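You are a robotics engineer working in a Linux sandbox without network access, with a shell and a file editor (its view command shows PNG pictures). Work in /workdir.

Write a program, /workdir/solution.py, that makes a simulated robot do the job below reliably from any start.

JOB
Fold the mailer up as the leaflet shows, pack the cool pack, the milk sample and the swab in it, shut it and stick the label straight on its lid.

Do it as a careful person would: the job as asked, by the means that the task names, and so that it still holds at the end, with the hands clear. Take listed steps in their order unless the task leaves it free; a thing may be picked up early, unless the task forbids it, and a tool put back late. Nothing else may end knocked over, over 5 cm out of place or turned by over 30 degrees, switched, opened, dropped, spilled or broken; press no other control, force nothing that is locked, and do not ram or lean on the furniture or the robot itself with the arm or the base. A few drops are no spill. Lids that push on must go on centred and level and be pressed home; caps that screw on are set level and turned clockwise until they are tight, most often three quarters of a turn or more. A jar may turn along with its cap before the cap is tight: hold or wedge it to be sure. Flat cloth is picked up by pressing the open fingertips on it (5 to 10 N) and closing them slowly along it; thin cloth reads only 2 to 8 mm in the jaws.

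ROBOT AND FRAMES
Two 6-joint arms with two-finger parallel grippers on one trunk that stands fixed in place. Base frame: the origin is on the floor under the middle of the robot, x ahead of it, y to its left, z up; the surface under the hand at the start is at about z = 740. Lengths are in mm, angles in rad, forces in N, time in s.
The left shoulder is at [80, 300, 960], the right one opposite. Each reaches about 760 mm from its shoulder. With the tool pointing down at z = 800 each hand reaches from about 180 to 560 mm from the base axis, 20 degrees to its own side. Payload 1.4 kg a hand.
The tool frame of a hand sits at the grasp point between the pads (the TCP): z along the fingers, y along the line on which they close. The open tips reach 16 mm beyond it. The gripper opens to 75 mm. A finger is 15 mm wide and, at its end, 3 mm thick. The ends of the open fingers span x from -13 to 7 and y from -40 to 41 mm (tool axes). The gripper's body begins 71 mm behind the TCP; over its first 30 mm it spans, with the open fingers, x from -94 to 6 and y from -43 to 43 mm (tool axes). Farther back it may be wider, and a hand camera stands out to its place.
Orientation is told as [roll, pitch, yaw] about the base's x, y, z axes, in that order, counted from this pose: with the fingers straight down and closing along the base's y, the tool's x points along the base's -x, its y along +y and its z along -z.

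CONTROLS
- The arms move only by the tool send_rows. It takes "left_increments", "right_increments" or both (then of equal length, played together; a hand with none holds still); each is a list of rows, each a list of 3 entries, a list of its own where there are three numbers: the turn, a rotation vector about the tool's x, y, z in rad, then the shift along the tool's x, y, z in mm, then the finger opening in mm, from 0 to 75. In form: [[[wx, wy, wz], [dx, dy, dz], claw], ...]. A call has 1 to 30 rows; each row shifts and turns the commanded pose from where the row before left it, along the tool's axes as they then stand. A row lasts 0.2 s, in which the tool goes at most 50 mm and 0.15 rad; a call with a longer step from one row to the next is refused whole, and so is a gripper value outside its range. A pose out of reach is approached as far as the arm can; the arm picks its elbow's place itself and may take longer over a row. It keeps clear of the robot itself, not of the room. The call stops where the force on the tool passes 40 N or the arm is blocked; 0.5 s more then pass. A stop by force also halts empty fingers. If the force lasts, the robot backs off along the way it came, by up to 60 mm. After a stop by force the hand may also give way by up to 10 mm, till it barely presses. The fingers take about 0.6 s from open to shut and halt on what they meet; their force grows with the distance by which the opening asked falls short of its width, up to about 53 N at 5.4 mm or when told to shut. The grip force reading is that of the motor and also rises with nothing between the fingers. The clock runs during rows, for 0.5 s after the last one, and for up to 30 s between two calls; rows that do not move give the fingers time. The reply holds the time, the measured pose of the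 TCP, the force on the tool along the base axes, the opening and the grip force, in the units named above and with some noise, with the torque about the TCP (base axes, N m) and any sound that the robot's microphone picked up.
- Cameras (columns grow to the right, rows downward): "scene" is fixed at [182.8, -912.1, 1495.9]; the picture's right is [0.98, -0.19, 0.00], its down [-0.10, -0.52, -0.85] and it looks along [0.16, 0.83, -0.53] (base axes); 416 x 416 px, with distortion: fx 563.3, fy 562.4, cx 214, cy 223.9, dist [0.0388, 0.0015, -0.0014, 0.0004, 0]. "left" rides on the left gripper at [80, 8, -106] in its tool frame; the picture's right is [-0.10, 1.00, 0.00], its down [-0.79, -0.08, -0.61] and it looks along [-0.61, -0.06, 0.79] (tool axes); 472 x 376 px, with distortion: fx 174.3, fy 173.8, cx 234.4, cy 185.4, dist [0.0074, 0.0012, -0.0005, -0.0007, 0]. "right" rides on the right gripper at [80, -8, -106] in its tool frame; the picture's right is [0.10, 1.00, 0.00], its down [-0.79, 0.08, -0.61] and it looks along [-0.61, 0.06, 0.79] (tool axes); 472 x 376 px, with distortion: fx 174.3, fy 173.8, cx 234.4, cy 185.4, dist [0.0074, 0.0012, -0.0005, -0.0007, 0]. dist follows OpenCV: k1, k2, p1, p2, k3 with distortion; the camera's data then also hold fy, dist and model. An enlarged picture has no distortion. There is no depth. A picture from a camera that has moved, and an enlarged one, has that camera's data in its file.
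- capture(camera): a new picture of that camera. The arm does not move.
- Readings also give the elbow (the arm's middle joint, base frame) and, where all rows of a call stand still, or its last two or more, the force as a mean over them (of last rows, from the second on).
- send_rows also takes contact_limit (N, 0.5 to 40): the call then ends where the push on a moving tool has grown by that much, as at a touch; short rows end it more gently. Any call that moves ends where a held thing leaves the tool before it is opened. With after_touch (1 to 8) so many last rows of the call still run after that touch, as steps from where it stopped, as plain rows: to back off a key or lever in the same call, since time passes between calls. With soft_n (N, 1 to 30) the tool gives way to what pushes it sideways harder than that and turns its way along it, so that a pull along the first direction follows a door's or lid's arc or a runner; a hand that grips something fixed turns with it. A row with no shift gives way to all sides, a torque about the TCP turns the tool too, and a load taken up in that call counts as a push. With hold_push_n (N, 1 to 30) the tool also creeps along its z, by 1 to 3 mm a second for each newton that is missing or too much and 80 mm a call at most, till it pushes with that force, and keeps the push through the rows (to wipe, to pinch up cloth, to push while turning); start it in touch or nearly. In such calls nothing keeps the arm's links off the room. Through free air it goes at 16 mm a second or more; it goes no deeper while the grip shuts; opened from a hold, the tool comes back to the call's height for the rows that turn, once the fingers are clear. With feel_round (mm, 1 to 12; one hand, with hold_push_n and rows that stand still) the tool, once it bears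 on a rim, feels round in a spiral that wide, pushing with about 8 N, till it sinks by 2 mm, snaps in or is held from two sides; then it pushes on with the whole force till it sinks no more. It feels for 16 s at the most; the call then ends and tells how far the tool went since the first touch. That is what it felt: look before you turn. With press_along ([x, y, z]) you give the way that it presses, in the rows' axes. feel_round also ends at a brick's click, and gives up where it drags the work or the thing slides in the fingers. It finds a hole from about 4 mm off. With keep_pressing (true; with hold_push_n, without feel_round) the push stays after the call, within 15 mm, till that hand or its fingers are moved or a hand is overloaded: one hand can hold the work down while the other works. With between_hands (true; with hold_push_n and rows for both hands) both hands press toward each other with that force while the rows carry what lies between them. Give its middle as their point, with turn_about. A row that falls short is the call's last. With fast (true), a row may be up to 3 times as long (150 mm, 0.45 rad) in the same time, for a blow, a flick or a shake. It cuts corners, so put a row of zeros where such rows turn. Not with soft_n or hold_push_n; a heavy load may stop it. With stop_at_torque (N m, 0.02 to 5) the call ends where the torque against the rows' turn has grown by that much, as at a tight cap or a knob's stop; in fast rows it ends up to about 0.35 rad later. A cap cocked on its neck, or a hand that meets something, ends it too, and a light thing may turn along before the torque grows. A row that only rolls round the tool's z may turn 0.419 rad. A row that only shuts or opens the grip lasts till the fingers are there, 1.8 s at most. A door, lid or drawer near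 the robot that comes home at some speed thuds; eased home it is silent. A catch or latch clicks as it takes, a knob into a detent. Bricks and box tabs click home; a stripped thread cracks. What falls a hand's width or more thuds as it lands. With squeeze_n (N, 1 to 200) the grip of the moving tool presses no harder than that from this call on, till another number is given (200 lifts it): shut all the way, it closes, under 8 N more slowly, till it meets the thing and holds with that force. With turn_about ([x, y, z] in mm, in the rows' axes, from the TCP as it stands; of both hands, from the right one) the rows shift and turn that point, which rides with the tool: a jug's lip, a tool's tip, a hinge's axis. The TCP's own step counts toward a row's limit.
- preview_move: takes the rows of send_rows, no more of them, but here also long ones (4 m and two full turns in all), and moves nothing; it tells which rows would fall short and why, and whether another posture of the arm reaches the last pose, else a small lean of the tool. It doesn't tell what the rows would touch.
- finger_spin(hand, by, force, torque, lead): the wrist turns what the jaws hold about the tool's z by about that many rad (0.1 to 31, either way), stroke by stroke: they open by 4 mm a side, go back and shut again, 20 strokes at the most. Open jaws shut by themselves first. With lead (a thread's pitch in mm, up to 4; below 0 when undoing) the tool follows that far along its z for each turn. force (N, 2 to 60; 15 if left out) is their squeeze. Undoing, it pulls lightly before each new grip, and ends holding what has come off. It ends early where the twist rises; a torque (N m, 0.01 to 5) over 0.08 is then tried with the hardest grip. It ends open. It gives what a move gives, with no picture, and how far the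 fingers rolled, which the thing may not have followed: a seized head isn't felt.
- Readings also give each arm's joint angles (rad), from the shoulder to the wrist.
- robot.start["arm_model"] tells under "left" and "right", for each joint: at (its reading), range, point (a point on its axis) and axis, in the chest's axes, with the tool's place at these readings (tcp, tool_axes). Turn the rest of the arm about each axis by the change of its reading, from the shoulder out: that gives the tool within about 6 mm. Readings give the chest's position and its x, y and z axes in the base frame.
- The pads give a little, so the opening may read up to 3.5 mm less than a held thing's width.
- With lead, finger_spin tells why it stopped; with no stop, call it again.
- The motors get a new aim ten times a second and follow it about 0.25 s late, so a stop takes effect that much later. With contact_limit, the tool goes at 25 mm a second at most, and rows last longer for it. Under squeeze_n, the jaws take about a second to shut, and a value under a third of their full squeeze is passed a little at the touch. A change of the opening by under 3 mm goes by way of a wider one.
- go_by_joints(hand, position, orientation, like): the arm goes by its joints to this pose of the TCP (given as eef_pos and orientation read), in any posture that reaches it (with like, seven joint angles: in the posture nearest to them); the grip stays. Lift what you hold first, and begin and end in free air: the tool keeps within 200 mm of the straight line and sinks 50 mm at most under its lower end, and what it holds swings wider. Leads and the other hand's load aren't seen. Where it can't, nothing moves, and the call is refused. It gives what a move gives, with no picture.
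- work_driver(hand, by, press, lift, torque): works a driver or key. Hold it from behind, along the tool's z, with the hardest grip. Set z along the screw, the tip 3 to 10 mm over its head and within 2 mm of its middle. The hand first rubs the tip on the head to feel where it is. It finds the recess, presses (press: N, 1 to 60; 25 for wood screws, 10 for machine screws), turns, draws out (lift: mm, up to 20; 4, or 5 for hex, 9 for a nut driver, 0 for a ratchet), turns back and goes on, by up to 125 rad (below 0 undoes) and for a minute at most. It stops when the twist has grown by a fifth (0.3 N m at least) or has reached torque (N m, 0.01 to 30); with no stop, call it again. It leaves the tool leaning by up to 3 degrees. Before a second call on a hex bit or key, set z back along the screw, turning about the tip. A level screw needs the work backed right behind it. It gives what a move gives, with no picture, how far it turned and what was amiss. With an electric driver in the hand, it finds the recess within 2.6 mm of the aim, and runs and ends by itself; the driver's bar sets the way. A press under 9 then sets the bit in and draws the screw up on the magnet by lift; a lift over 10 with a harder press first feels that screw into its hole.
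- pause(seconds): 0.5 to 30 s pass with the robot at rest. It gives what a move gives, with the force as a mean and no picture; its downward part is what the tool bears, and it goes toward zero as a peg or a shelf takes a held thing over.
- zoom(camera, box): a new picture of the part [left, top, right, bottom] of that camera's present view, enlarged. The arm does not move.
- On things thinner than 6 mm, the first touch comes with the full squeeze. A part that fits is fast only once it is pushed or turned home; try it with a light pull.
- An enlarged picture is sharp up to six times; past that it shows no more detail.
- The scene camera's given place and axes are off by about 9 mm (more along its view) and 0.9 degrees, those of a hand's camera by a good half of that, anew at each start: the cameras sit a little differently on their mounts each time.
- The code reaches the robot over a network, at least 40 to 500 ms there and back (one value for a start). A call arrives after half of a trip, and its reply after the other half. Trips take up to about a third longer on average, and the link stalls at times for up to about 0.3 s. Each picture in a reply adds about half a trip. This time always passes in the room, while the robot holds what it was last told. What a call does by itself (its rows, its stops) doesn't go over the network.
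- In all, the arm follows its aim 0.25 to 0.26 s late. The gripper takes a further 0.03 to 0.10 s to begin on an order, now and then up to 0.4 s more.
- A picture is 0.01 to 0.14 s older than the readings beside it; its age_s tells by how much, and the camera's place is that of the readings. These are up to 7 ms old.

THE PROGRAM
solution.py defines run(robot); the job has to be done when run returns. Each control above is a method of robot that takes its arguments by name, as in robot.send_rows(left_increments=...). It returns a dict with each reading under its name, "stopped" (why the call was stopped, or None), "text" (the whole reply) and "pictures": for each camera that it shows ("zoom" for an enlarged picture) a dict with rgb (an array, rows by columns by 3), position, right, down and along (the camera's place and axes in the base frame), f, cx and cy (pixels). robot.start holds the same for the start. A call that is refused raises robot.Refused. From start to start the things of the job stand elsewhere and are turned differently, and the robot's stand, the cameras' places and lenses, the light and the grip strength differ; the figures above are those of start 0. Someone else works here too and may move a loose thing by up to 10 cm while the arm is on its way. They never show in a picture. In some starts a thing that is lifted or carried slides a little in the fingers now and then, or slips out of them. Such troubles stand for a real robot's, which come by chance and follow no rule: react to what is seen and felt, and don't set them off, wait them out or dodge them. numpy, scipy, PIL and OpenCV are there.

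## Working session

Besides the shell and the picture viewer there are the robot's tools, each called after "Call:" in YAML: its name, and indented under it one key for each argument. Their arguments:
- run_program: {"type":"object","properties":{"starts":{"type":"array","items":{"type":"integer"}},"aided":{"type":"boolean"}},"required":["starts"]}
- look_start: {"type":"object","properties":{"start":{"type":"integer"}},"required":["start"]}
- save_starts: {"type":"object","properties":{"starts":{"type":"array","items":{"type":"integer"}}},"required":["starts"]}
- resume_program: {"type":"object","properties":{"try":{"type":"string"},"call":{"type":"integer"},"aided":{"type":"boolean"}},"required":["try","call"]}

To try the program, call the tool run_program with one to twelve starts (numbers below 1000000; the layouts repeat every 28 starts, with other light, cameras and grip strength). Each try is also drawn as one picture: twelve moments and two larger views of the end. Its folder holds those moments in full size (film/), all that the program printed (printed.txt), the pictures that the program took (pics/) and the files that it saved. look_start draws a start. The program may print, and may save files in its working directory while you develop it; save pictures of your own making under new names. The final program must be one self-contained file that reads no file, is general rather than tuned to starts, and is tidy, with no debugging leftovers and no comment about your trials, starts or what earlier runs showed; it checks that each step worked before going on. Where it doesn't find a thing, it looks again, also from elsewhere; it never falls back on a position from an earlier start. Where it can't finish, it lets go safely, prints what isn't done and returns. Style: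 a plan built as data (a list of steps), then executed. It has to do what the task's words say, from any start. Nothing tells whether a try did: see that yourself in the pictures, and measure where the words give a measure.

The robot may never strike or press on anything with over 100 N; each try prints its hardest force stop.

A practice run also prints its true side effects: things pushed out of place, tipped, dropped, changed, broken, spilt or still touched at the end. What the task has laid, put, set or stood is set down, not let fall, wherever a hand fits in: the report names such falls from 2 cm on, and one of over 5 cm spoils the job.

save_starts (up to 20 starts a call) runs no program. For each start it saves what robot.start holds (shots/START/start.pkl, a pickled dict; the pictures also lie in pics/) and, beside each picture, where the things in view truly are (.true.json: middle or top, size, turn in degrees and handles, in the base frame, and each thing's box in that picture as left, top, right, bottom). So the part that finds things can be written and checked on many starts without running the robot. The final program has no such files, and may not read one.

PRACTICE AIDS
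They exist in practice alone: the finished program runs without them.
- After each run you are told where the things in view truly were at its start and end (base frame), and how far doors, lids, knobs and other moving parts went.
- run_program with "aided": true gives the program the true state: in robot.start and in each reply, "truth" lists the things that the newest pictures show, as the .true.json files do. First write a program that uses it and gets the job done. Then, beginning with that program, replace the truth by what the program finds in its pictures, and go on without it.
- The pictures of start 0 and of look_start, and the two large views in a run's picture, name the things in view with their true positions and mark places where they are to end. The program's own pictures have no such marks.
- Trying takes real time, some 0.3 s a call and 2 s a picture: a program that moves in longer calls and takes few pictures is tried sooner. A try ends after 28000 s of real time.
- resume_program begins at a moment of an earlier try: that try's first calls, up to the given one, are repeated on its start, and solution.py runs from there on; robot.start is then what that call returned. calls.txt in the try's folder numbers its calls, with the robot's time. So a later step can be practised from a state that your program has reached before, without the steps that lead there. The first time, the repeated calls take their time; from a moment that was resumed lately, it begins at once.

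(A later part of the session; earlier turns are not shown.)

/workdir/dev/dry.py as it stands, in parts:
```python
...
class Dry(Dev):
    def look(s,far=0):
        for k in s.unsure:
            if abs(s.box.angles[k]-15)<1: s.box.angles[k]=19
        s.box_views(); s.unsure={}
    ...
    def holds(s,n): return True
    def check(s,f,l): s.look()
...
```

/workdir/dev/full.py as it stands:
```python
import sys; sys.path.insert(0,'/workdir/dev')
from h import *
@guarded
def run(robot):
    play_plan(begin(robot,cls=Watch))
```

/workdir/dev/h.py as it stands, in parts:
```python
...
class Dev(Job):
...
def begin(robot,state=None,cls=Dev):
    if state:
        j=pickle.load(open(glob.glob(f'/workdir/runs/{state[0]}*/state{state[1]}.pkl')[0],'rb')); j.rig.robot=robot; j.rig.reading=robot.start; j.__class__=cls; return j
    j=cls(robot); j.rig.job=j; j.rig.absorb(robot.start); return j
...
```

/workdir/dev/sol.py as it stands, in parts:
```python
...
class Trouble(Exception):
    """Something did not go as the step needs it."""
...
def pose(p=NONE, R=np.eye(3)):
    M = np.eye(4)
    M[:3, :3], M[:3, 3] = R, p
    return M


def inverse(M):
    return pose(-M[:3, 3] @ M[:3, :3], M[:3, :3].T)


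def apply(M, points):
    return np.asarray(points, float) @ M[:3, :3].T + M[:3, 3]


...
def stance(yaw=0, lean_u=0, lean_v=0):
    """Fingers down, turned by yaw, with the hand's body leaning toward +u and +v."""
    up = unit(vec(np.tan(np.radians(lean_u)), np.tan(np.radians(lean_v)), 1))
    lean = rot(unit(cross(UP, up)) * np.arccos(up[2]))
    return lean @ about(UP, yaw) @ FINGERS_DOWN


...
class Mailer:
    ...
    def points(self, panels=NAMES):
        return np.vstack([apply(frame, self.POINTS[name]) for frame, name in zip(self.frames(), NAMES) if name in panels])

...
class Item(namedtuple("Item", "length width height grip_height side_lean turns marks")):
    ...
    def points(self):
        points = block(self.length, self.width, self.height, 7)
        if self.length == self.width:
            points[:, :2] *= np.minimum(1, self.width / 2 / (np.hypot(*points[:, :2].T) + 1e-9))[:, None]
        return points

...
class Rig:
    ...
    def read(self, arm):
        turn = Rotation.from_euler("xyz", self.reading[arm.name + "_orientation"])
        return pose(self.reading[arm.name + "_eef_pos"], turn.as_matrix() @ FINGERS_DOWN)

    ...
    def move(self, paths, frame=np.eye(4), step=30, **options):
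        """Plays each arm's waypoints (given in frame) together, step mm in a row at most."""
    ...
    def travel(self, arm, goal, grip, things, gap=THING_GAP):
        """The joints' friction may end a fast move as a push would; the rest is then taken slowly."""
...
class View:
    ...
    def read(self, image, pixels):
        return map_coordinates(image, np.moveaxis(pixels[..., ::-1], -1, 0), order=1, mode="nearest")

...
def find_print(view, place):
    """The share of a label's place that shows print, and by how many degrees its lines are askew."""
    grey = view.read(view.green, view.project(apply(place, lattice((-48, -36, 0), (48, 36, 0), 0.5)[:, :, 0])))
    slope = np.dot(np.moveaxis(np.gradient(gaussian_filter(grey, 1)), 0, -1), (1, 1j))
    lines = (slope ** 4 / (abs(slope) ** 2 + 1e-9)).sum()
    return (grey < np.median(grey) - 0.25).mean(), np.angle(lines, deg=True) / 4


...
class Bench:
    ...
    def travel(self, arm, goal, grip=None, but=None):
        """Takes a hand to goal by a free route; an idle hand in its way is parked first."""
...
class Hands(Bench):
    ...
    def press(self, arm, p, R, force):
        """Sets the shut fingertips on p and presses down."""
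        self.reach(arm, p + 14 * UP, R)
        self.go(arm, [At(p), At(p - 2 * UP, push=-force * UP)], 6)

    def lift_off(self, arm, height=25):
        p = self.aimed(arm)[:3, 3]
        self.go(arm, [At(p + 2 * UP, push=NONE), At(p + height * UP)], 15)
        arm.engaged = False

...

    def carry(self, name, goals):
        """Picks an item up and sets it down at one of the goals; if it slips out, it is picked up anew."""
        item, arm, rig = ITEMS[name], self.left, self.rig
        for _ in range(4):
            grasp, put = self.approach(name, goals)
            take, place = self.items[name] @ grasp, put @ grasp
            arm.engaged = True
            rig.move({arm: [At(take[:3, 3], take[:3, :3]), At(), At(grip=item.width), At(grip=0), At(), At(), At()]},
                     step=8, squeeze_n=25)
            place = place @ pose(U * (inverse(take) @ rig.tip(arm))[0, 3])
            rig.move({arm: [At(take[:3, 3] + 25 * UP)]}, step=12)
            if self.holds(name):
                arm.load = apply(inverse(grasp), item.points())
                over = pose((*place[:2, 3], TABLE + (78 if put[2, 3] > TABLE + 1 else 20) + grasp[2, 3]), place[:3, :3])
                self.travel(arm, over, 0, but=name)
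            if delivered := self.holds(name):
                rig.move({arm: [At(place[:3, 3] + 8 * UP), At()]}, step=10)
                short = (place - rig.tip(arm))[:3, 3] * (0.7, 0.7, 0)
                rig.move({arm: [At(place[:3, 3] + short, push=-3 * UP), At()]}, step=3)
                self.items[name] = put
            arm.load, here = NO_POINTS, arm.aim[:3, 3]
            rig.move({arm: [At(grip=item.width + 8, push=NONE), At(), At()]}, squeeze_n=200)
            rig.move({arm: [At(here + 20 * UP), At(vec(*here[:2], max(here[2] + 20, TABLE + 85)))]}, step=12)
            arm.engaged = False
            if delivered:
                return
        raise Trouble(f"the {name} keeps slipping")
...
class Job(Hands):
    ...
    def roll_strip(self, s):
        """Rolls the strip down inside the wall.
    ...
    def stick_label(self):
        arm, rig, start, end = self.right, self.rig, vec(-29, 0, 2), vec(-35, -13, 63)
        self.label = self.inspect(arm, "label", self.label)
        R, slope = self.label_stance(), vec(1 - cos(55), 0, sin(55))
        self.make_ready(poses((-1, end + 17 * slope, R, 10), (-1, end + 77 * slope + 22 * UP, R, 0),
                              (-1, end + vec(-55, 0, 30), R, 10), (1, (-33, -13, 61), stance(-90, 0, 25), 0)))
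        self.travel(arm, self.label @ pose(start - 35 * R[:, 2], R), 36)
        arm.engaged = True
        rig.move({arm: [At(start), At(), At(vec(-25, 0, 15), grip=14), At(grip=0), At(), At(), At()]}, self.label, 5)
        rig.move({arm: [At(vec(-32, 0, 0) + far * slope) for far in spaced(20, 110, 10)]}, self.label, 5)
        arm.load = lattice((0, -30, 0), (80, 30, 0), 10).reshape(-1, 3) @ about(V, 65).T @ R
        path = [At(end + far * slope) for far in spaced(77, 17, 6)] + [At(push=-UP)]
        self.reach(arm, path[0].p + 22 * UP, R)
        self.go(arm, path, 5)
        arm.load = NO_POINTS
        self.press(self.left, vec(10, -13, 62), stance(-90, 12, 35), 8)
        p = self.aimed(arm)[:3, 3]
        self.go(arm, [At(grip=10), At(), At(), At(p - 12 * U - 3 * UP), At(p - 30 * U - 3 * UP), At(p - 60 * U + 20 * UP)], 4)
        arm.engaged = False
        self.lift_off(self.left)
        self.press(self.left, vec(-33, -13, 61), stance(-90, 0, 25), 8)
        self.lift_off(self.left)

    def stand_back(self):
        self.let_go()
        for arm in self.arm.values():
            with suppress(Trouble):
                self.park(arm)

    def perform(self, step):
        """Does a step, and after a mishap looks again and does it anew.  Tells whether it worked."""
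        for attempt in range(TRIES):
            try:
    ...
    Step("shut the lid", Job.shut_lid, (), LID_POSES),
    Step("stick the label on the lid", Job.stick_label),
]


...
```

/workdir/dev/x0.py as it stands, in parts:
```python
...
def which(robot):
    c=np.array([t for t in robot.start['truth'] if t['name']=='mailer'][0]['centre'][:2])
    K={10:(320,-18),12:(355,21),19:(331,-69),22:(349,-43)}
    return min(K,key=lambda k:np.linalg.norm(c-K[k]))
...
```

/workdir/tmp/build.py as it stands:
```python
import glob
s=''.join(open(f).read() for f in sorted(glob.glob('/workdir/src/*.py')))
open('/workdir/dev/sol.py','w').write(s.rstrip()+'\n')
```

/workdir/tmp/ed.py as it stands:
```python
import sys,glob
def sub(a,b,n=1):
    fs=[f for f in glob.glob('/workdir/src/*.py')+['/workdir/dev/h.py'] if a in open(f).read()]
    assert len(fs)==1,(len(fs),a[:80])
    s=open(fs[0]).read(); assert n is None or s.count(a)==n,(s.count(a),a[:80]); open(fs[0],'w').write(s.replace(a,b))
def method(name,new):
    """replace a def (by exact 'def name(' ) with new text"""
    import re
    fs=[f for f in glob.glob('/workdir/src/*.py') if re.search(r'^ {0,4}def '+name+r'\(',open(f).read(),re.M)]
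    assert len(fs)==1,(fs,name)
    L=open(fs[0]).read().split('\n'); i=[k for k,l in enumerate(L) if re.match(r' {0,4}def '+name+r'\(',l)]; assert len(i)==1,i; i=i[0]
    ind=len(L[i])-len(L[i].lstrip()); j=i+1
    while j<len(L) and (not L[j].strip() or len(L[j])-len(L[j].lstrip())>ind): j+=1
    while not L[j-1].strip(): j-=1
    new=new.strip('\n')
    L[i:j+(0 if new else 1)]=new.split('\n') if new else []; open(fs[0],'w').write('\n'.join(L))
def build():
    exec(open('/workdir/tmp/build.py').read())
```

```bash
cd /workdir; cat > tmp/e.py <<'E'
from ed import *
sub('''            place = place @ pose(U * (inverse(take) @ rig.tip(arm))[0, 3])
            rig.move({arm: [At(take[:3, 3] + 25 * UP)]}, step=12)
            if self.holds(name):
                arm.load = apply(inverse(grasp), item.points())
                over = pose((*place[:2, 3], TABLE + (78 if put[2, 3] > TABLE + 1 else 20) + grasp[2, 3]), place[:3, :3])
                self.travel(arm, over, 0, but=name)
            if delivered := self.holds(name):
''','''            grasp = grasp @ pose(U * (inverse(take) @ rig.tip(arm))[0, 3])
            rig.move({arm: [At(take[:3, 3] + 25 * UP)]}, step=12)
            if self.holds(name):
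                arm.load = apply(inverse(grasp), item.points())
                put = self.bring_over(name, grasp, put)
            if delivered := self.holds(name):
                place = put @ grasp
''')
sub("take, place = self.items[name] @ grasp, put @ grasp","take = self.items[name] @ grasp")
sub('''    def carry(self, name, goals):''','''    def bring_over(self, name, grasp, goal):
        """Carries an item to above its goal, or else back to where it lay.  Tells which."""
        for put in (goal, self.items[name]):
            rise = TABLE + (78 if put[2, 3] > TABLE + 1 else 20) - put[2, 3]
            with suppress(Trouble):
                self.travel(self.left, pose(rise * UP) @ put @ grasp, 0, but=name)
                break
        return put

    def carry(self, name, goals):''')
sub('''        self.press(self.left, vec(-33, -13, 61), stance(-90, 0, 25), 8)
        self.lift_off(self.left)
''','''        self.press(self.left, vec(-33, -13, 61), stance(-90, 0, 25), 8)
        self.lift_off(self.left)
        if self.label_print()[0] < 0.04:
            raise Trouble("the label isn't on the lid")

    def label_print(self):
        return np.mean([find_print(view, self.box.place @ pose((0, -13, 63))) for view in self.look()], axis=0)

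    def check_label(self):
        if abs(askew := self.label_print()[1]) > 8:
            raise Trouble(f"the label is {abs(askew):.0f} degrees askew")
''')
sub('''Job.stick_label),
''','''Job.stick_label),
    Step("make sure that the label lies straight", Job.check_label),
''')
sub("j.__class__=cls; return j","j.__class__=cls; j.__dict__.setdefault('clicks_due',{}); return j")
build()
E
cd tmp; python e.py; cat ../dev/dry.py
```

```text
"""dry run on an ideal robot: records the poses that each step takes"""
import sys,os; sys.path.insert(0,'/workdir/dev'); os.chdir('/workdir/tmp')
from h import *
class Fake:
    class Refused(Exception): pass
    def rd(s):
        r={'time':0,'stopped':None,'text':'','pictures':{}}
        for a in s.j.arm.values():
            M=a.command(a.aim,a.grip,NONE); r[a.name+'_eef_pos']=M[:3,3]; r[a.name+'_orientation']=Rotation.from_matrix(M[:3,:3]@FINGERS_DOWN).as_euler('xyz'); r[a.name+'_gripper_width']=max(a.grip,2)
        return r
    def __getattr__(s,n): return lambda **k:s.rd()
class Dry(Dev):
    def look(s,far=0):
        for k in s.unsure:
            if abs(s.box.angles[k]-15)<1: s.box.angles[k]=19
        s.box_views(); s.unsure={}
    def view(s,*a,**k): return None
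    def inspect(s,arm,name,place): return place
    def holds(s,n): return True
    def check(s,f,l): s.look()
sol.fit_marks=lambda v,m,p,*a:(p,1)
def make(run,rec=None):
    j=pickle.load(open(glob.glob(f'/workdir/runs/{run}/state*')[0],'rb')); j.__class__=Dry; F=Fake(); F.j=j; j.rig.robot=F; j.rig.verbose=0; j.rig.reading=F.rd()
    j.left.astray=j.right.astray=False; j.packed={}; j.unsure={}; return j
```

```bash
cd /workdir; python - <<'E'
s=open('dev/dry.py').read()
s=s.replace("    def check(s,f,l): s.look()\n","    def check(s,f,l): s.look()\n    def roll_strip(s,k): Dev.roll_strip(s,k); s.rig.clicks+=2\n    def label_print(s): s.look(); return .1,0\n").replace("j.packed={};","j.packed={}; j.clicks_due={};")
open('dev/dry.py','w').write(s)
E
nproc; cd tmp; (python ready.py 0 > r1.txt 2>&1 &  python ready.py 9 > r2.txt 2>&1 & python ready.py 19 > r3.txt 2>&1 ; wait); cat r1.txt r2.txt r3.txt
```

```text
2
== 0 e 200 (293,23,-7) #2S(370,15,0) #9C cool #9S(370,75,0) #12S(330,15,0) #13M(350,30,0) #14M(350,30,0) cpu 71
== 9 e 300 (464,15,-32) #2C milk #2C swab #2S(440,15,0) #13S(380,15,0) #13M(380,15,0) #14M(380,15,0) cpu 79
== 19 e 200 (331,-69,-13) #2C cool #2C milk #2C swab #2S(370,15,0) #13M(370,15,0) #14M(370,15,0) cpu 65
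```

```bash
cd /workdir; cp dev/full.py solution.py; cp -r src tmp/src_087
```

```text
(no output)
```

Call:
run_program:
  starts: [0,1,7,10,11,12,13,15,16,17,20,25]
  aided: true

```text
start 0: the program ran to its end; ended at 1006 s after 638 calls; force stops 1, the hardest at 40 N; side effects: none; picture: runs/087_start0/film.png
truly, at the start (base frame, mm): mailer middle [293.0, 24.0, 741.0], turned -97.0 degrees; cool pack middle [495.0, 252.0, 750.0], turned -66.0 degrees; mailer inside top [297.0, 23.0, 743.0], turned -97.0 degrees; milk sample middle [391.0, 452.0, 757.0], turned 160.0 degrees; swab middle [279.0, 365.0, 748.0], turned -108.0 degrees; label middle [495.0, -201.0, 815.0], turned -89.0 degrees; mailer left inner wall middle [317.0, 211.0, 741.0], turned to 0.0 degrees (shut 90.0, open 0.0); mailer left wall top middle [313.0, 178.0, 741.0], turned to 0.0 degrees (shut 90.0, open 0.0); mailer right outer wall middle [278.0, -97.0, 741.0], turned to -0.0 degrees (shut 90.0, open 0.0); mailer front wall middle [205.0, 35.0, 741.0], turned to -0.0 degrees (shut 90.0, open 0.0); mailer right front ear middle [192.0, -78.0, 741.0], turned to -0.0 degrees (shut 90.0, open 0.0); mailer back wall middle [382.0, 13.0, 741.0], turned to -0.0 degrees (shut 90.0, open 0.0); mailer right wall top middle [274.0, -131.0, 741.0], turned to 0.0 degrees (shut 90.0, open 0.0); mailer left outer wall middle [309.0, 144.0, 741.0], turned to -0.0 degrees (shut 90.0, open 0.0); mailer right back ear middle [367.0, -100.0, 741.0], turned to 0.0 degrees (shut 90.0, open 0.0); mailer left front ear middle [220.0, 147.0, 741.0], turned to -0.0 degrees (shut 90.0, open 0.0)
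truly, at the end (base frame, mm): mailer middle [357.0, 31.0, 741.0], turned -81.0 degrees; cool pack middle [370.0, 8.0, 753.0], turned 10.0 degrees; mailer inside top [361.0, 32.0, 743.0], turned -81.0 degrees; milk sample middle [360.0, 72.0, 760.0], turned 41.0 degrees; swab middle [368.0, 15.0, 771.0], turned 146.0 degrees; label middle [495.0, -201.0, 815.0], turned -89.0 degrees; mailer left lid wing middle [422.0, 146.0, 858.0], turned to -1.4 degrees (shut 90.0, open 0.0); mailer left wall top middle [342.0, 118.0, 802.0], turned to 91.0 degrees (shut 90.0, open 0.0); mailer left outer wall middle [342.0, 121.0, 772.0], turned to 89.5 degrees (shut 90.0, open 0.0); mailer left back ear middle [378.0, 124.0, 773.0], turned to 89.5 degrees (shut 90.0, open 0.0); mailer left inner wall middle [343.0, 114.0, 772.0], turned to 88.3 degrees (shut 90.0, open 0.0); mailer left front ear middle [307.0, 112.0, 773.0], turned to 89.5 degrees (shut 90.0, open 0.0); mailer tuck flap middle [464.0, 49.0, 937.0], turned to -0.4 degrees (shut 90.0, open 0.0); black lead middle [338.0, -480.0, 743.0]; black plug middle [457.0, -446.0, 746.0], turned -90.0 degrees; mailer right lid wing middle [456.0, -56.0, 858.0], turned to -1.4 degrees (shut 90.0, open 0.0)
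truly, parts that move: mailer left inner wall turns from 90 (shut) to 0 (open) degrees: 0 at the start, 0 to 100.1 on the way, 88.3 at the end; mailer left wall top turns from 90 (shut) to 0 (open) degrees: 0 at the start, 0 to 94.5 on the way, 91 at the end; mailer right outer wall turns from 90 (shut) to 0 (open) degrees: -0 at the start, -0 to 90.5 on the way, 89.5 at the end; mailer front wall turns from 90 (shut) to 0 (open) degrees: -0 at the start, -0 to 152.6 on the way, 84.5 at the end; mailer right front ear turns from 90 (shut) to 0 (open) degrees: -0 at the start, -50.5 to 151.9 on the way, 89.5 at the end; mailer back wall turns from 90 (shut) to 0 (open) degrees: -0 at the start, -0 to 90.7 on the way, 84.4 at the end; mailer right wall top turns from 90 (shut) to 0 (open) degrees: 0 at the start, -0.2 to 98.5 on the way, 90.1 at the end; mailer left outer wall turns from 90 (shut) to 0 (open) degrees: -0 at the start, -0 to 91.6 on the way, 89.5 at the end

start 1: the program ran to its end; ended at 1219 s after 691 calls; force stops 3, the hardest at 50 N; side effects: none; picture: runs/087_start1/film.png
truly, at the start (base frame, mm): mailer middle [327.0, -90.0, 741.0], turned -94.0 degrees; cool pack middle [417.0, 232.0, 750.0], turned -113.0 degrees; mailer inside top [331.0, -90.0, 743.0], turned -94.0 degrees; milk sample middle [509.0, 301.0, 757.0], turned -104.0 degrees; swab middle [538.0, 145.0, 748.0], turned 26.0 degrees; label middle [498.0, -356.0, 815.0], turned -96.0 degrees; mailer front wall middle [238.0, -83.0, 741.0], turned to 0.0 degrees (shut 90.0, open 0.0); mailer right front ear middle [230.0, -196.0, 741.0], turned to -0.0 degrees (shut 90.0, open 0.0); mailer left front ear middle [248.0, 30.0, 741.0], turned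 to -0.0 degrees (shut 90.0, open 0.0); mailer right outer wall middle [318.0, -211.0, 741.0], turned to -0.0 degrees (shut 90.0, open 0.0); mailer left outer wall middle [336.0, 31.0, 741.0], turned to -0.0 degrees (shut 90.0, open 0.0); mailer back wall middle [416.0, -97.0, 741.0], turned to -0.0 degrees (shut 90.0, open 0.0); mailer right wall top middle [315.0, -245.0, 741.0], turned to 0.0 degrees (shut 90.0, open 0.0); mailer left wall top middle [339.0, 65.0, 741.0], turned to 0.0 degrees (shut 90.0, open 0.0); mailer right back ear middle [406.0, -210.0, 741.0], turned to 0.0 degrees (shut 90.0, open 0.0); mailer left back ear middle [423.0, 17.0, 741.0], turned to 0.0 degrees (shut 90.0, open 0.0)
truly, at the end (base frame, mm): mailer middle [352.0, 36.0, 741.0], turned -97.0 degrees; cool pack middle [408.0, 402.0, 750.0], turned -180.0 degrees; mailer inside top [356.0, 35.0, 743.0], turned -97.0 degrees; milk sample middle [568.0, 399.0, 757.0], turned 15.0 degrees; swab middle [563.0, 221.0, 748.0], turned 1.0 degrees; label middle [498.0, -356.0, 815.0], turned -96.0 degrees; mailer left inner wall middle [366.0, 158.0, 799.0], turned to 54.1 degrees (shut 90.0, open 0.0); mailer left lid wing middle [435.0, 129.0, 860.0], turned to 0.1 degrees (shut 90.0, open 0.0); mailer left wall top middle [369.0, 179.0, 775.0], turned to 52.7 degrees (shut 90.0, open 0.0); mailer right lid wing middle [411.0, -74.0, 860.0], turned to 0.1 degrees (shut 90.0, open 0.0); mailer left outer wall middle [365.0, 152.0, 757.0], turned to 29.7 degrees (shut 90.0, open 0.0); mailer left front ear middle [328.0, 131.0, 772.0], turned to 79.3 degrees (shut 90.0, open 0.0); mailer left back ear middle [398.0, 119.0, 773.0], turned to 88.5 degrees (shut 90.0, open 0.0); label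 feeder middle [536.0, -359.0, 777.0], turned -96.0 degrees; mailer tuck flap middle [433.0, 26.0, 943.0], turned to -0.5 degrees (shut 90.0, open 0.0); mailer right wall top middle [342.0, -51.0, 802.0], turned to 90.5 degrees (shut 90.0, open 0.0)
truly, parts that move: mailer front wall turns from 90 (shut) to 0 (open) degrees: 0 at the start, 0 to 150.3 on the way, 87.2 at the end; mailer right front ear turns from 90 (shut) to 0 (open) degrees: -0 at the start, -41.7 to 157.3 on the way, 89.5 at the end; mailer left front ear turns from 90 (shut) to 0 (open) degrees: -0 at the start, -41.7 to 149.6 on the way, 79.3 at the end; mailer right outer wall turns from 90 (shut) to 0 (open) degrees: -0 at the start, -0 to 91 on the way, 89.5 at the end; mailer left outer wall turns from 90 (shut) to 0 (open) degrees: -0 at the start, -0 to 91.9 on the way, 29.7 at the end; mailer back wall turns from 90 (shut) to 0 (open) degrees: -0 at the start, -0 to 91.3 on the way, 84.3 at the end; mailer right wall top turns from 90 (shut) to 0 (open) degrees: 0 at the start, 0 to 99.7 on the way, 90.5 at the end; mailer left wall top turns from 90 (shut) to 0 (open) degrees: 0 at the start, -0.2 to 94.5 on the way, 52.7 at the end

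start 7: the program ran to its end; ended at 1380 s after 664 calls; force stops 1, the hardest at 52 N; side effects: none; picture: runs/087_start7/film.png
truly, at the start (base frame, mm): mailer middle [392.0, -43.0, 741.0], turned -83.0 degrees; cool pack middle [525.0, 230.0, 750.0], turned 53.0 degrees; mailer inside top [396.0, -42.0, 743.0], turned -83.0 degrees; milk sample middle [261.0, 276.0, 757.0], turned -55.0 degrees; swab middle [453.0, 373.0, 748.0], turned -63.0 degrees; label middle [358.0, -398.0, 815.0], turned -78.0 degrees; mailer left inner wall middle [369.0, 145.0, 741.0], turned to 0.0 degrees (shut 90.0, open 0.0); mailer left wall top middle [373.0, 112.0, 741.0], turned to 0.0 degrees (shut 90.0, open 0.0); mailer front wall middle [303.0, -53.0, 741.0], turned to 0.0 degrees (shut 90.0, open 0.0); mailer left outer wall middle [377.0, 78.0, 741.0], turned to -0.0 degrees (shut 90.0, open 0.0); mailer right front ear middle [318.0, -166.0, 741.0], turned to -0.0 degrees (shut 90.0, open 0.0); mailer left front ear middle [291.0, 60.0, 741.0], turned to -0.0 degrees (shut 90.0, open 0.0); mailer left back ear middle [466.0, 81.0, 741.0], turned to 0.0 degrees (shut 90.0, open 0.0); mailer right outer wall middle [406.0, -163.0, 741.0], turned to -0.0 degrees (shut 90.0, open 0.0); mailer right wall top middle [411.0, -197.0, 741.0], turned to 0.0 degrees (shut 90.0, open 0.0); mailer right inner wall middle [415.0, -230.0, 741.0], turned to 0.0 degrees (shut 90.0, open 0.0)
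truly, at the end (base frame, mm): mailer middle [316.0, 16.0, 741.0], turned -92.0 degrees; cool pack middle [325.0, -14.0, 753.0], turned -2.0 degrees; milk sample middle [327.0, 48.0, 760.0], turned -180.0 degrees; swab middle [320.0, -4.0, 771.0], turned -42.0 degrees; label middle [358.0, -398.0, 815.0], turned -78.0 degrees; label feeder middle [395.0, -390.0, 777.0], turned -78.0 degrees; mailer left wall top middle [318.0, 103.0, 803.0], turned to 89.8 degrees (shut 90.0, open 0.0); mailer left lid wing middle [321.0, 94.0, 814.0], turned to 92.8 degrees (shut 90.0, open 0.0); mailer left outer wall middle [318.0, 107.0, 772.0], turned to 89.5 degrees (shut 90.0, open 0.0); mailer left back ear middle [354.0, 102.0, 773.0], turned to 89.5 degrees (shut 90.0, open 0.0); mailer left inner wall middle [318.0, 100.0, 773.0], turned to 89.5 degrees (shut 90.0, open 0.0); mailer left front ear middle [283.0, 104.0, 773.0], turned to 89.5 degrees (shut 90.0, open 0.0); mailer right wall top middle [313.0, -72.0, 802.0], turned to 91.2 degrees (shut 90.0, open 0.0); mailer right lid wing middle [316.0, -63.0, 814.0], turned to 93.0 degrees (shut 90.0, open 0.0); mailer right outer wall middle [313.0, -75.0, 772.0], turned to 89.5 degrees (shut 90.0, open 0.0); mailer right back ear middle [348.0, -73.0, 773.0], turned to 89.5 degrees (shut 90.0, open 0.0)
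truly, parts that move: mailer left inner wall turns from 90 (shut) to 0 (open) degrees: 0 at the start, 0 to 98.8 on the way, 89.5 at the end; mailer left wall top turns from 90 (shut) to 0 (open) degrees: 0 at the start, 0 to 95.1 on the way, 89.8 at the end; mailer front wall turns from 90 (shut) to 0 (open) degrees: 0 at the start, 0 to 150.7 on the way, 84.6 at the end; mailer left outer wall turns from 90 (shut) to 0 (open) degrees: -0 at the start, -0 to 91 on the way, 89.5 at the end; mailer right front ear turns from 90 (shut) to 0 (open) degrees: -0 at the start, -43.5 to 155.3 on the way, 89.5 at the end; mailer left front ear turns from 90 (shut) to 0 (open) degrees: -0 at the start, -43.5 to 149.1 on the way, 89.5 at the end; mailer left back ear turns from 90 (shut) to 0 (open) degrees: 0 at the start, 0 to 148.6 on the way, 89.5 at the end; mailer right outer wall turns from 90 (shut) to 0 (open) degrees: -0 at the start, -0 to 90.5 on the way, 89.5 at the end

start 10: the program ran to its end; ended at 1864 s after 943 calls; force stops 0; side effects: none; picture: runs/087_start10/film.png
truly, at the start (base frame, mm): mailer middle [320.0, -18.0, 741.0], turned -105.0 degrees; cool pack middle [420.0, 240.0, 750.0], turned 73.0 degrees; mailer inside top [324.0, -19.0, 743.0], turned -105.0 degrees; milk sample middle [519.0, 135.0, 757.0], turned -55.0 degrees; swab middle [599.0, 239.0, 748.0], turned -113.0 degrees; label middle [535.0, -385.0, 815.0], turned -75.0 degrees; mailer right outer wall middle [289.0, -135.0, 741.0], turned to -0.0 degrees (shut 90.0, open 0.0); mailer right wall top middle [280.0, -168.0, 741.0], turned to 0.0 degrees (shut 90.0, open 0.0); mailer right back ear middle [376.0, -150.0, 741.0], turned to 0.0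 degrees (shut 90.0, open 0.0); mailer right inner wall middle [271.0, -200.0, 741.0], turned to 0.0 degrees (shut 90.0, open 0.0); mailer right front ear middle [206.0, -105.0, 741.0], turned to -0.0 degrees (shut 90.0, open 0.0); mailer back wall middle [407.0, -41.0, 741.0], turned to -0.0 degrees (shut 90.0, open 0.0); mailer front wall middle [234.0, 5.0, 741.0], turned to 0.0 degrees (shut 90.0, open 0.0); mailer right lid wing middle [466.0, -163.0, 741.0], turned to 0.0 degrees (shut 90.0, open 0.0); mailer left front ear middle [264.0, 115.0, 741.0], turned to -0.0 degrees (shut 90.0, open 0.0); mailer lid middle [492.0, -64.0, 741.0], turned to -0.0 degrees (shut 90.0, open 0.0)
truly, at the end (base frame, mm): mailer middle [280.0, 27.0, 741.0], turned -100.0 degrees; cool pack middle [287.0, 3.0, 753.0], turned -11.0 degrees; milk sample middle [323.0, 59.0, 760.0], turned 77.0 degrees; swab middle [304.0, 13.0, 771.0], turned 109.0 degrees; label middle [535.0, -385.0, 815.0], turned -75.0 degrees; mailer left wall top middle [295.0, 113.0, 802.0], turned to 91.3 degrees (shut 90.0, open 0.0); mailer left lid wing middle [296.0, 102.0, 814.0], turned to 95.6 degrees (shut 90.0, open 0.0); mailer left outer wall middle [295.0, 116.0, 772.0], turned to 89.5 degrees (shut 90.0, open 0.0); mailer left inner wall middle [294.0, 109.0, 772.0], turned to 88.0 degrees (shut 90.0, open 0.0); mailer left front ear middle [260.0, 119.0, 773.0], turned to 89.5 degrees (shut 90.0, open 0.0); mailer tuck flap middle [239.0, 34.0, 888.0], turned to -39.3 degrees (shut 90.0, open 0.0); mailer right wall top middle [265.0, -60.0, 802.0], turned to 92.3 degrees (shut 90.0, open 0.0); mailer right lid wing middle [269.0, -50.0, 814.0], turned to 95.3 degrees (shut 90.0, open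 0.0); mailer right back ear middle [299.0, -66.0, 773.0], turned to 89.5 degrees (shut 90.0, open 0.0); mailer lid middle [295.0, 24.0, 833.0], turned to 63.0 degrees (shut 90.0, open 0.0); label feeder middle [571.0, -375.0, 777.0], turned -75.0 degrees
truly, parts that move: mailer right outer wall turns from 90 (shut) to 0 (open) degrees: -0 at the start, -0 to 90.5 on the way, 89.5 at the end; mailer right wall top turns from 90 (shut) to 0 (open) degrees: 0 at the start, -0.1 to 99 on the way, 92.3 at the end; mailer right back ear turns from 90 (shut) to 0 (open) degrees: 0 at the start, 0 to 151.5 on the way, 89.5 at the end; mailer right inner wall turns from 90 (shut) to 0 (open) degrees: 0 at the start, -0.1 to 99.8 on the way, 87 at the end; mailer right front ear turns from 90 (shut) to 0 (open) degrees: -0 at the start, -44.6 to 155.9 on the way, 89.5 at the end; mailer back wall turns from 90 (shut) to 0 (open) degrees: -0 at the start, -0 to 89.2 on the way, 85.1 at the end; mailer front wall turns from 90 (shut) to 0 (open) degrees: 0 at the start, 0 to 151 on the way, 84.8 at the end; mailer right lid wing turns from 90 (shut) to 0 (open) degrees: 0 at the start, 0 to 161.4 on the way, 95.3 at the end

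start 11: the program ran to its end; ended at 1257 s after 726 calls; force stops 1, the hardest at 48 N; side effects: none; picture: runs/087_start11/film.png
truly, at the start (base frame, mm): mailer middle [355.0, -67.0, 741.0], turned -113.0 degrees; cool pack middle [277.0, 239.0, 750.0], turned -135.0 degrees; mailer inside top [359.0, -68.0, 743.0], turned -113.0 degrees; milk sample middle [405.0, 429.0, 757.0], turned 171.0 degrees; swab middle [617.0, 227.0, 748.0], turned 44.0 degrees; label middle [408.0, -363.0, 815.0], turned -109.0 degrees; mailer right outer wall middle [308.0, -178.0, 741.0], turned to -0.0 degrees (shut 90.0, open 0.0); mailer right front ear middle [230.0, -137.0, 741.0], turned to -0.0 degrees (shut 90.0, open 0.0); mailer right wall top middle [294.0, -210.0, 741.0], turned to 0.0 degrees (shut 90.0, open 0.0); mailer front wall middle [273.0, -32.0, 741.0], turned to 0.0 degrees (shut 90.0, open 0.0); mailer right back ear middle [392.0, -206.0, 741.0], turned to 0.0 degrees (shut 90.0, open 0.0); mailer right inner wall middle [281.0, -240.0, 741.0], turned to 0.0 degrees (shut 90.0, open 0.0); mailer left inner wall middle [429.0, 107.0, 741.0], turned to 0.0 degrees (shut 90.0, open 0.0); mailer back wall middle [438.0, -102.0, 741.0], turned to -0.0 degrees (shut 90.0, open 0.0); mailer left wall top middle [416.0, 76.0, 741.0], turned to 0.0 degrees (shut 90.0, open 0.0); mailer left front ear middle [318.0, 72.0, 741.0], turned to -0.0 degrees (shut 90.0, open 0.0)
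truly, at the end (base frame, mm): mailer middle [375.0, 38.0, 741.0], turned -103.0 degrees; cool pack middle [368.0, 7.0, 753.0], turned 168.0 degrees; mailer inside top [378.0, 37.0, 743.0], turned -103.0 degrees; milk sample middle [386.0, 72.0, 760.0], turned 123.0 degrees; swab middle [377.0, 19.0, 771.0], turned -54.0 degrees; label middle [408.0, -363.0, 815.0], turned -109.0 degrees; label feeder middle [444.0, -376.0, 777.0], turned -109.0 degrees; mailer left lid wing middle [390.0, 116.0, 817.0], turned to 90.3 degrees (shut 90.0, open 0.0); mailer left wall top middle [395.0, 123.0, 803.0], turned to 86.1 degrees (shut 90.0, open 0.0); mailer left outer wall middle [396.0, 127.0, 772.0], turned to 89.6 degrees (shut 90.0, open 0.0); mailer tuck flap middle [313.0, 53.0, 866.0], turned to 37.3 degrees (shut 90.0, open 0.0); mailer left inner wall middle [394.0, 120.0, 773.0], turned to 93.2 degrees (shut 90.0, open 0.0); mailer right wall top middle [354.0, -47.0, 802.0], turned to 92.0 degrees (shut 90.0, open 0.0); mailer right lid wing middle [354.0, -37.0, 817.0], turned to 94.7 degrees (shut 90.0, open 0.0); mailer lid middle [385.0, 35.0, 835.0], turned to 55.0 degrees (shut 90.0, open 0.0); mailer right outer wall middle [353.0, -51.0, 772.0], turned to 89.6 degrees (shut 90.0, open 0.0)
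truly, parts that move: mailer right outer wall turns from 90 (shut) to 0 (open) degrees: -0 at the start, -0 to 90.6 on the way, 89.6 at the end; mailer right front ear turns from 90 (shut) to 0 (open) degrees: -0 at the start, -35.8 to 155.9 on the way, 89.5 at the end; mailer right wall top turns from 90 (shut) to 0 (open) degrees: 0 at the start, 0 to 99.6 on the way, 92 at the end; mailer front wall turns from 90 (shut) to 0 (open) degrees: 0 at the start, 0 to 148.8 on the way, 91.3 at the end; mailer right back ear turns from 90 (shut) to 0 (open) degrees: 0 at the start, 0 to 152.8 on the way, 89.5 at the end; mailer right inner wall turns from 90 (shut) to 0 (open) degrees: 0 at the start, 0 to 98.8 on the way, 87.4 at the end; mailer left inner wall turns from 90 (shut) to 0 (open) degrees: 0 at the start, -0.8 to 99.7 on the way, 93.2 at the end; mailer back wall turns from 90 (shut) to 0 (open) degrees: -0 at the start, -0 to 91.3 on the way, 90.6 at the end

start 12: the program ran to its end; ended at 1104 s after 615 calls; force stops 0; side effects: none; picture: runs/087_start12/film.png
truly, at the start (base frame, mm): mailer middle [355.0, 21.0, 741.0], turned -73.0 degrees; cool pack middle [363.0, 416.0, 750.0], turned -104.0 degrees; mailer inside top [359.0, 22.0, 743.0], turned -73.0 degrees; milk sample middle [533.0, 256.0, 757.0], turned 48.0 degrees; swab middle [436.0, 261.0, 748.0], turned 73.0 degrees; label middle [440.0, -296.0, 815.0], turned -96.0 degrees; black lead middle [338.0, -480.0, 743.0]; mailer left inner wall middle [299.0, 201.0, 741.0], turned to 0.0 degrees (shut 90.0, open 0.0); mailer left wall top middle [309.0, 170.0, 741.0], turned to 0.0 degrees (shut 90.0, open 0.0); mailer left outer wall middle [319.0, 137.0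, 741.0], turned to -0.0 degrees (shut 90.0, open 0.0); mailer left back ear middle [405.0, 156.0, 741.0], turned to 0.0 degrees (shut 90.0, open 0.0); black plug middle [457.0, -446.0, 746.0], turned -90.0 degrees; mailer left front ear middle [237.0, 104.0, 741.0], turned to -0.0 degrees (shut 90.0, open 0.0); label feeder middle [478.0, -300.0, 777.0], turned -96.0 degrees; red lead middle [338.0, -590.0, 743.0]; black plug middle [457.0, -514.0, 746.0], turned -90.0 degrees
truly, at the end (base frame, mm): mailer middle [369.0, 85.0, 741.0], turned -94.0 degrees; cool pack middle [370.0, 58.0, 753.0], turned 176.0 degrees; mailer inside top [373.0, 85.0, 743.0], turned -94.0 degrees; milk sample middle [547.0, 301.0, 762.0], turned 106.0 degrees; swab middle [503.0, 378.0, 748.0], turned 179.0 degrees; label middle [440.0, -296.0, 815.0], turned -96.0 degrees; mailer left lid wing middle [447.0, 183.0, 860.0], turned to 0.0 degrees (shut 90.0, open 0.0); mailer left wall top middle [375.0, 173.0, 803.0], turned to 89.5 degrees (shut 90.0, open 0.0); mailer left front ear middle [340.0, 175.0, 773.0], turned to 89.5 degrees (shut 90.0, open 0.0); mailer left outer wall middle [375.0, 176.0, 772.0], turned to 89.5 degrees (shut 90.0, open 0.0); mailer left inner wall middle [375.0, 169.0, 773.0], turned to 89.8 degrees (shut 90.0, open 0.0); label feeder middle [478.0, -300.0, 777.0], turned -96.0 degrees; mailer left back ear middle [411.0, 171.0, 773.0], turned to 89.5 degrees (shut 90.0, open 0.0); mailer tuck flap middle [448.0, 80.0, 943.0], turned to -0.0 degrees (shut 90.0, open 0.0); mailer lid middle [440.0, 81.0, 859.0], turned to 0.0 degrees (shut 90.0, open 0.0); black lead middle [338.0, -480.0, 743.0]
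truly, parts that move: mailer left inner wall turns from 90 (shut) to 0 (open) degrees: 0 at the start, 0 to 99.3 on the way, 89.8 at the end; mailer left wall top turns from 90 (shut) to 0 (open) degrees: 0 at the start, -1.5 to 91.3 on the way, 89.5 at the end; mailer left outer wall turns from 90 (shut) to 0 (open) degrees: -0 at the start, -0 to 91.2 on the way, 89.5 at the end; mailer left back ear turns from 90 (shut) to 0 (open) degrees: 0 at the start, 0 to 149.8 on the way, 89.5 at the end; mailer left front ear turns from 90 (shut) to 0 (open) degrees: -0 at the start, -49.4 to 146.5 on the way, 89.5 at the end; mailer right inner wall turns from 90 (shut) to 0 (open) degrees: 0 at the start, 0 to 102 on the way, 93.7 at the end; mailer right wall top turns from 90 (shut) to 0 (open) degrees: 0 at the start, -0.1 to 99.8 on the way, 85.6 at the end; mailer right front ear turns from 90 (shut) to 0 (open) degrees: -0 at the start, -49.4 to 157.4 on the way, 89.5 at the end

start 13: the program ran to its end; ended at 1437 s after 818 calls; force stops 3, the hardest at 43 N; side effects: none; picture: runs/087_start13/film.png
truly, at the start (base frame, mm): mailer middle [344.0, -38.0, 741.0], turned -128.0 degrees; cool pack middle [333.0, 299.0, 750.0], turned -135.0 degrees; mailer inside top [348.0, -41.0, 743.0], turned -128.0 degrees; milk sample middle [222.0, 245.0, 757.0], turned 148.0 degrees; swab middle [497.0, 265.0, 748.0], turned -24.0 degrees; label middle [375.0, -403.0, 815.0], turned -84.0 degrees; mailer left front ear middle [344.0, 106.0, 741.0], turned to -0.0 degrees (shut 90.0, open 0.0); mailer left inner wall middle [460.0, 111.0, 741.0], turned to 0.0 degrees (shut 90.0, open 0.0); mailer left wall top middle [440.0, 85.0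, 741.0], turned to 0.0 degrees (shut 90.0, open 0.0); mailer left outer wall middle [419.0, 58.0, 741.0], turned to -0.0 degrees (shut 90.0, open 0.0); mailer right outer wall middle [270.0, -134.0, 741.0], turned to -0.0 degrees (shut 90.0, open 0.0); mailer right front ear middle [205.0, -74.0, 741.0], turned to -0.0 degrees (shut 90.0, open 0.0); mailer right wall top middle [249.0, -161.0, 741.0], turned to 0.0 degrees (shut 90.0, open 0.0); mailer right inner wall middle [229.0, -187.0, 741.0], turned to 0.0 degrees (shut 90.0, open 0.0); mailer front wall middle [274.0, 16.0, 741.0], turned to 0.0 degrees (shut 90.0, open 0.0); mailer right back ear middle [345.0, -182.0, 741.0], turned to 0.0 degrees (shut 90.0, open 0.0)
truly, at the end (base frame, mm): mailer middle [343.0, 21.0, 741.0], turned -90.0 degrees; cool pack middle [348.0, -13.0, 753.0], turned -179.0 degrees; mailer inside top [347.0, 21.0, 743.0], turned -90.0 degrees; milk sample middle [346.0, 53.0, 760.0], turned -33.0 degrees; swab middle [350.0, -1.0, 771.0], turned -43.0 degrees; label middle [375.0, -403.0, 815.0], turned -84.0 degrees; label feeder middle [413.0, -399.0, 777.0], turned -84.0 degrees; mailer left lid wing middle [340.0, 99.0, 818.0], turned to 91.8 degrees (shut 90.0, open 0.0); mailer left wall top middle [343.0, 108.0, 803.0], turned to 88.3 degrees (shut 90.0, open 0.0); mailer left outer wall middle [343.0, 112.0, 772.0], turned to 89.6 degrees (shut 90.0, open 0.0); mailer left inner wall middle [343.0, 104.0, 773.0], turned to 91.1 degrees (shut 90.0, open 0.0); mailer left front ear middle [311.0, 108.0, 770.0], turned to 89.5 degrees (shut 90.0, open 0.0); mailer left back ear middle [375.0, 108.0, 770.0], turned to 89.5 degrees (shut 90.0, open 0.0); mailer right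 lid wing middle [340.0, -58.0, 818.0], turned to 92.9 degrees (shut 90.0, open 0.0); mailer right wall top middle [343.0, -67.0, 802.0], turned to 90.6 degrees (shut 90.0, open 0.0); mailer tuck flap middle [283.0, 21.0, 881.0], turned to 6.5 degrees (shut 90.0, open 0.0)
truly, parts that move: mailer left front ear turns from 90 (shut) to 0 (open) degrees: -0 at the start, -46.2 to 152.8 on the way, 89.5 at the end; mailer left inner wall turns from 90 (shut) to 0 (open) degrees: 0 at the start, 0 to 100.3 on the way, 91.1 at the end; mailer left wall top turns from 90 (shut) to 0 (open) degrees: 0 at the start, -1.4 to 91 on the way, 88.3 at the end; mailer left outer wall turns from 90 (shut) to 0 (open) degrees: -0 at the start, -0 to 91.1 on the way, 89.6 at the end; mailer right outer wall turns from 90 (shut) to 0 (open) degrees: -0 at the start, -0 to 90.4 on the way, 89.6 at the end; mailer right front ear turns from 90 (shut) to 0 (open) degrees: -0 at the start, -46.2 to 153.7 on the way, 89.5 at the end; mailer right wall top turns from 90 (shut) to 0 (open) degrees: 0 at the start, 0 to 98.4 on the way, 90.6 at the end; mailer right inner wall turns from 90 (shut) to 0 (open) degrees: 0 at the start, 0 to 99.7 on the way, 88.8 at the end

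start 15: the program ran to its end; ended at 579 s after 326 calls; force stops 0; side effects: none; picture: runs/087_start15/film.png
truly, at the start (base frame, mm): mailer middle [333.0, -86.0, 741.0], turned -90.0 degrees; cool pack middle [481.0, 257.0, 750.0], turned 6.0 degrees; mailer inside top [337.0, -86.0, 743.0], turned -90.0 degrees; milk sample middle [385.0, 231.0, 757.0], turned -167.0 degrees; swab middle [626.0, 180.0, 748.0], turned 62.0 degrees; label middle [536.0, -360.0, 815.0], turned -91.0 degrees; mailer front wall middle [244.0, -86.0, 741.0], turned to -0.0 degrees (shut 90.0, open 0.0); mailer back wall middle [423.0, -86.0, 741.0], turned to -0.0 degrees (shut 90.0, open 0.0); mailer right outer wall middle [333.0, -207.0, 741.0], turned to -0.0 degrees (shut 90.0, open 0.0); mailer right front ear middle [245.0, -199.0, 741.0], turned to -0.0 degrees (shut 90.0, open 0.0); mailer left outer wall middle [333.0, 36.0, 741.0], turned to -0.0 degrees (shut 90.0, open 0.0); mailer left front ear middle [245.0, 28.0, 741.0], turned to -0.0 degrees (shut 90.0, open 0.0); mailer right wall top middle [333.0, -241.0, 741.0], turned to 0.0 degrees (shut 90.0, open 0.0); mailer right back ear middle [421.0, -199.0, 741.0], turned to 0.0 degrees (shut 90.0, open 0.0); mailer left inner wall middle [333.0, 103.0, 741.0], turned to 0.0 degrees (shut 90.0, open 0.0); mailer left back ear middle [421.0, 28.0, 741.0], turned to 0.0 degrees (shut 90.0, open 0.0)
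truly, at the end (base frame, mm): mailer middle [376.0, 7.0, 741.0], turned -88.0 degrees; cool pack middle [415.0, 333.0, 750.0], turned -1.0 degrees; mailer inside top [380.0, 7.0, 743.0], turned -88.0 degrees; milk sample middle [543.0, 230.0, 757.0], turned -107.0 degrees; swab middle [566.0, 314.0, 748.0], turned -3.0 degrees; label middle [536.0, -360.0, 815.0], turned -91.0 degrees; mailer left inner wall middle [371.0, 196.0, 742.0], turned to 0.0 degrees (shut 90.0, open 0.0); mailer left wall top middle [372.0, 162.0, 742.0], turned to 0.3 degrees (shut 90.0, open 0.0); mailer right inner wall middle [381.0, -182.0, 742.0], turned to -0.0 degrees (shut 90.0, open 0.0); mailer left front ear middle [289.0, 118.0, 757.0], turned to 0.0 degrees (shut 90.0, open 0.0); mailer right wall top middle [380.0, -148.0, 742.0], turned to 0.2 degrees (shut 90.0, open 0.0); mailer left outer wall middle [373.0, 128.0, 742.0], turned to 0.0 degrees (shut 90.0, open 0.0); mailer right front ear middle [295.0, -109.0, 757.0], turned to 0.0 degrees (shut 90.0, open 0.0); mailer right outer wall middle [379.0, -115.0, 742.0], turned to 0.1 degrees (shut 90.0, open 0.0); mailer left back ear middle [461.0, 123.0, 742.0], turned to 0.2 degrees (shut 90.0, open 0.0); label feeder middle [574.0, -360.0, 777.0], turned -91.0 degrees
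truly, parts that move: mailer front wall turns from 90 (shut) to 0 (open) degrees: -0 at the start, -0 to 63.8 on the way, 32.1 at the end; mailer back wall turns from 90 (shut) to 0 (open) degrees: -0 at the start, -0 to 1.6 on the way, 0 at the end; mailer right outer wall turns from 90 (shut) to 0 (open) degrees: -0 at the start, -0.1 to 0.4 on the way, 0.1 at the end; mailer right front ear turns from 90 (shut) to 0 (open) degrees: -0 at the start, -0 to 0.1 on the way, 0 at the end; mailer left outer wall turns from 90 (shut) to 0 (open) degrees: -0 at the start, -0.1 to 0.7 on the way, 0 at the end; mailer left front ear turns from 90 (shut) to 0 (open) degrees: -0 at the start, -0 to -0 on the way, 0 at the end; mailer right wall top turns from 90 (shut) to 0 (open) degrees: 0 at the start, 0 to 0.3 on the way, 0.2 at the end; mailer right back ear turns from 90 (shut) to 0 (open) degrees: 0 at the start, 0 to 0.3 on the way, 0.3 at the end

start 16: the program ran to its end; ended at 1220 s after 716 calls; force stops 0; side effects: none; picture: runs/087_start16/film.png
truly, at the start (base frame, mm): mailer middle [432.0, 69.0, 741.0], turned -124.0 degrees; cool pack middle [452.0, 289.0, 750.0], turned 82.0 degrees; mailer inside top [435.0, 66.0, 743.0], turned -124.0 degrees; milk sample middle [363.0, 315.0, 757.0], turned 28.0 degrees; swab middle [639.0, 267.0, 748.0], turned -106.0 degrees; label middle [606.0, -245.0, 815.0], turned -81.0 degrees; mailer right front ear middle [295.0, 25.0, 741.0], turned to -0.0 degrees (shut 90.0, open 0.0); mailer left front ear middle [423.0, 212.0, 741.0], turned to -0.0 degrees (shut 90.0, open 0.0); mailer right wall top middle [344.0, -59.0, 741.0], turned to 0.0 degrees (shut 90.0, open 0.0); mailer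 right inner wall middle [325.0, -87.0, 741.0], turned to 0.0 degrees (shut 90.0, open 0.0); mailer right outer wall middle [363.0, -31.0, 741.0], turned to -0.0 degrees (shut 90.0, open 0.0); mailer front wall middle [358.0, 119.0, 741.0], turned to 0.0 degrees (shut 90.0, open 0.0); mailer left outer wall middle [500.0, 169.0, 741.0], turned to -0.0 degrees (shut 90.0, open 0.0); mailer left wall top middle [519.0, 197.0, 741.0], turned to 0.0 degrees (shut 90.0, open 0.0); mailer left inner wall middle [538.0, 224.0, 741.0], turned to 0.0 degrees (shut 90.0, open 0.0); mailer right back ear middle [440.0, -75.0, 741.0], turned to 0.0 degrees (shut 90.0, open 0.0)
truly, at the end (base frame, mm): mailer middle [363.0, 17.0, 741.0], turned -94.0 degrees; cool pack middle [370.0, -16.0, 753.0], turned -1.0 degrees; mailer inside top [367.0, 17.0, 743.0], turned -94.0 degrees; milk sample middle [372.0, 48.0, 760.0], turned -95.0 degrees; swab middle [368.0, 0.0, 771.0], turned -44.0 degrees; label middle [606.0, -245.0, 815.0], turned -81.0 degrees; mailer left lid wing middle [366.0, 95.0, 816.0], turned to 94.2 degrees (shut 90.0, open 0.0); mailer left wall top middle [369.0, 105.0, 803.0], turned to 85.5 degrees (shut 90.0, open 0.0); mailer left front ear middle [337.0, 107.0, 770.0], turned to 89.5 degrees (shut 90.0, open 0.0); mailer left outer wall middle [370.0, 108.0, 772.0], turned to 89.6 degrees (shut 90.0, open 0.0); mailer left inner wall middle [369.0, 101.0, 773.0], turned to 93.8 degrees (shut 90.0, open 0.0); mailer right wall top middle [356.0, -70.0, 802.0], turned to 91.6 degrees (shut 90.0, open 0.0); mailer right lid wing middle [354.0, -61.0, 816.0], turned to 91.9 degrees (shut 90.0, open 0.0); mailer left back ear middle [402.0, 102.0, 770.0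], turned to 89.5 degrees (shut 90.0, open 0.0); mailer tuck flap middle [301.0, 22.0, 877.0], turned to 8.2 degrees (shut 90.0, open 0.0); mailer right outer wall middle [356.0, -73.0, 772.0], turned to 89.6 degrees (shut 90.0, open 0.0)
truly, parts that move: mailer right front ear turns from 90 (shut) to 0 (open) degrees: -0 at the start, -39.1 to 154.9 on the way, 89.5 at the end; mailer left front ear turns from 90 (shut) to 0 (open) degrees: -0 at the start, -39.1 to 149.1 on the way, 89.5 at the end; mailer right wall top turns from 90 (shut) to 0 (open) degrees: 0 at the start, 0 to 96.1 on the way, 91.6 at the end; mailer right inner wall turns from 90 (shut) to 0 (open) degrees: 0 at the start, 0 to 98.8 on the way, 87.7 at the end; mailer right outer wall turns from 90 (shut) to 0 (open) degrees: -0 at the start, -0 to 90.4 on the way, 89.6 at the end; mailer front wall turns from 90 (shut) to 0 (open) degrees: 0 at the start, 0 to 149.7 on the way, 90.9 at the end; mailer left outer wall turns from 90 (shut) to 0 (open) degrees: -0 at the start, -0 to 90.7 on the way, 89.6 at the end; mailer left wall top turns from 90 (shut) to 0 (open) degrees: 0 at the start, 0 to 94.3 on the way, 85.5 at the end

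start 17: the program ran to its end; ended at 1425 s after 812 calls; force stops 2, the hardest at 43 N; side effects: none; picture: runs/087_start17/film.png
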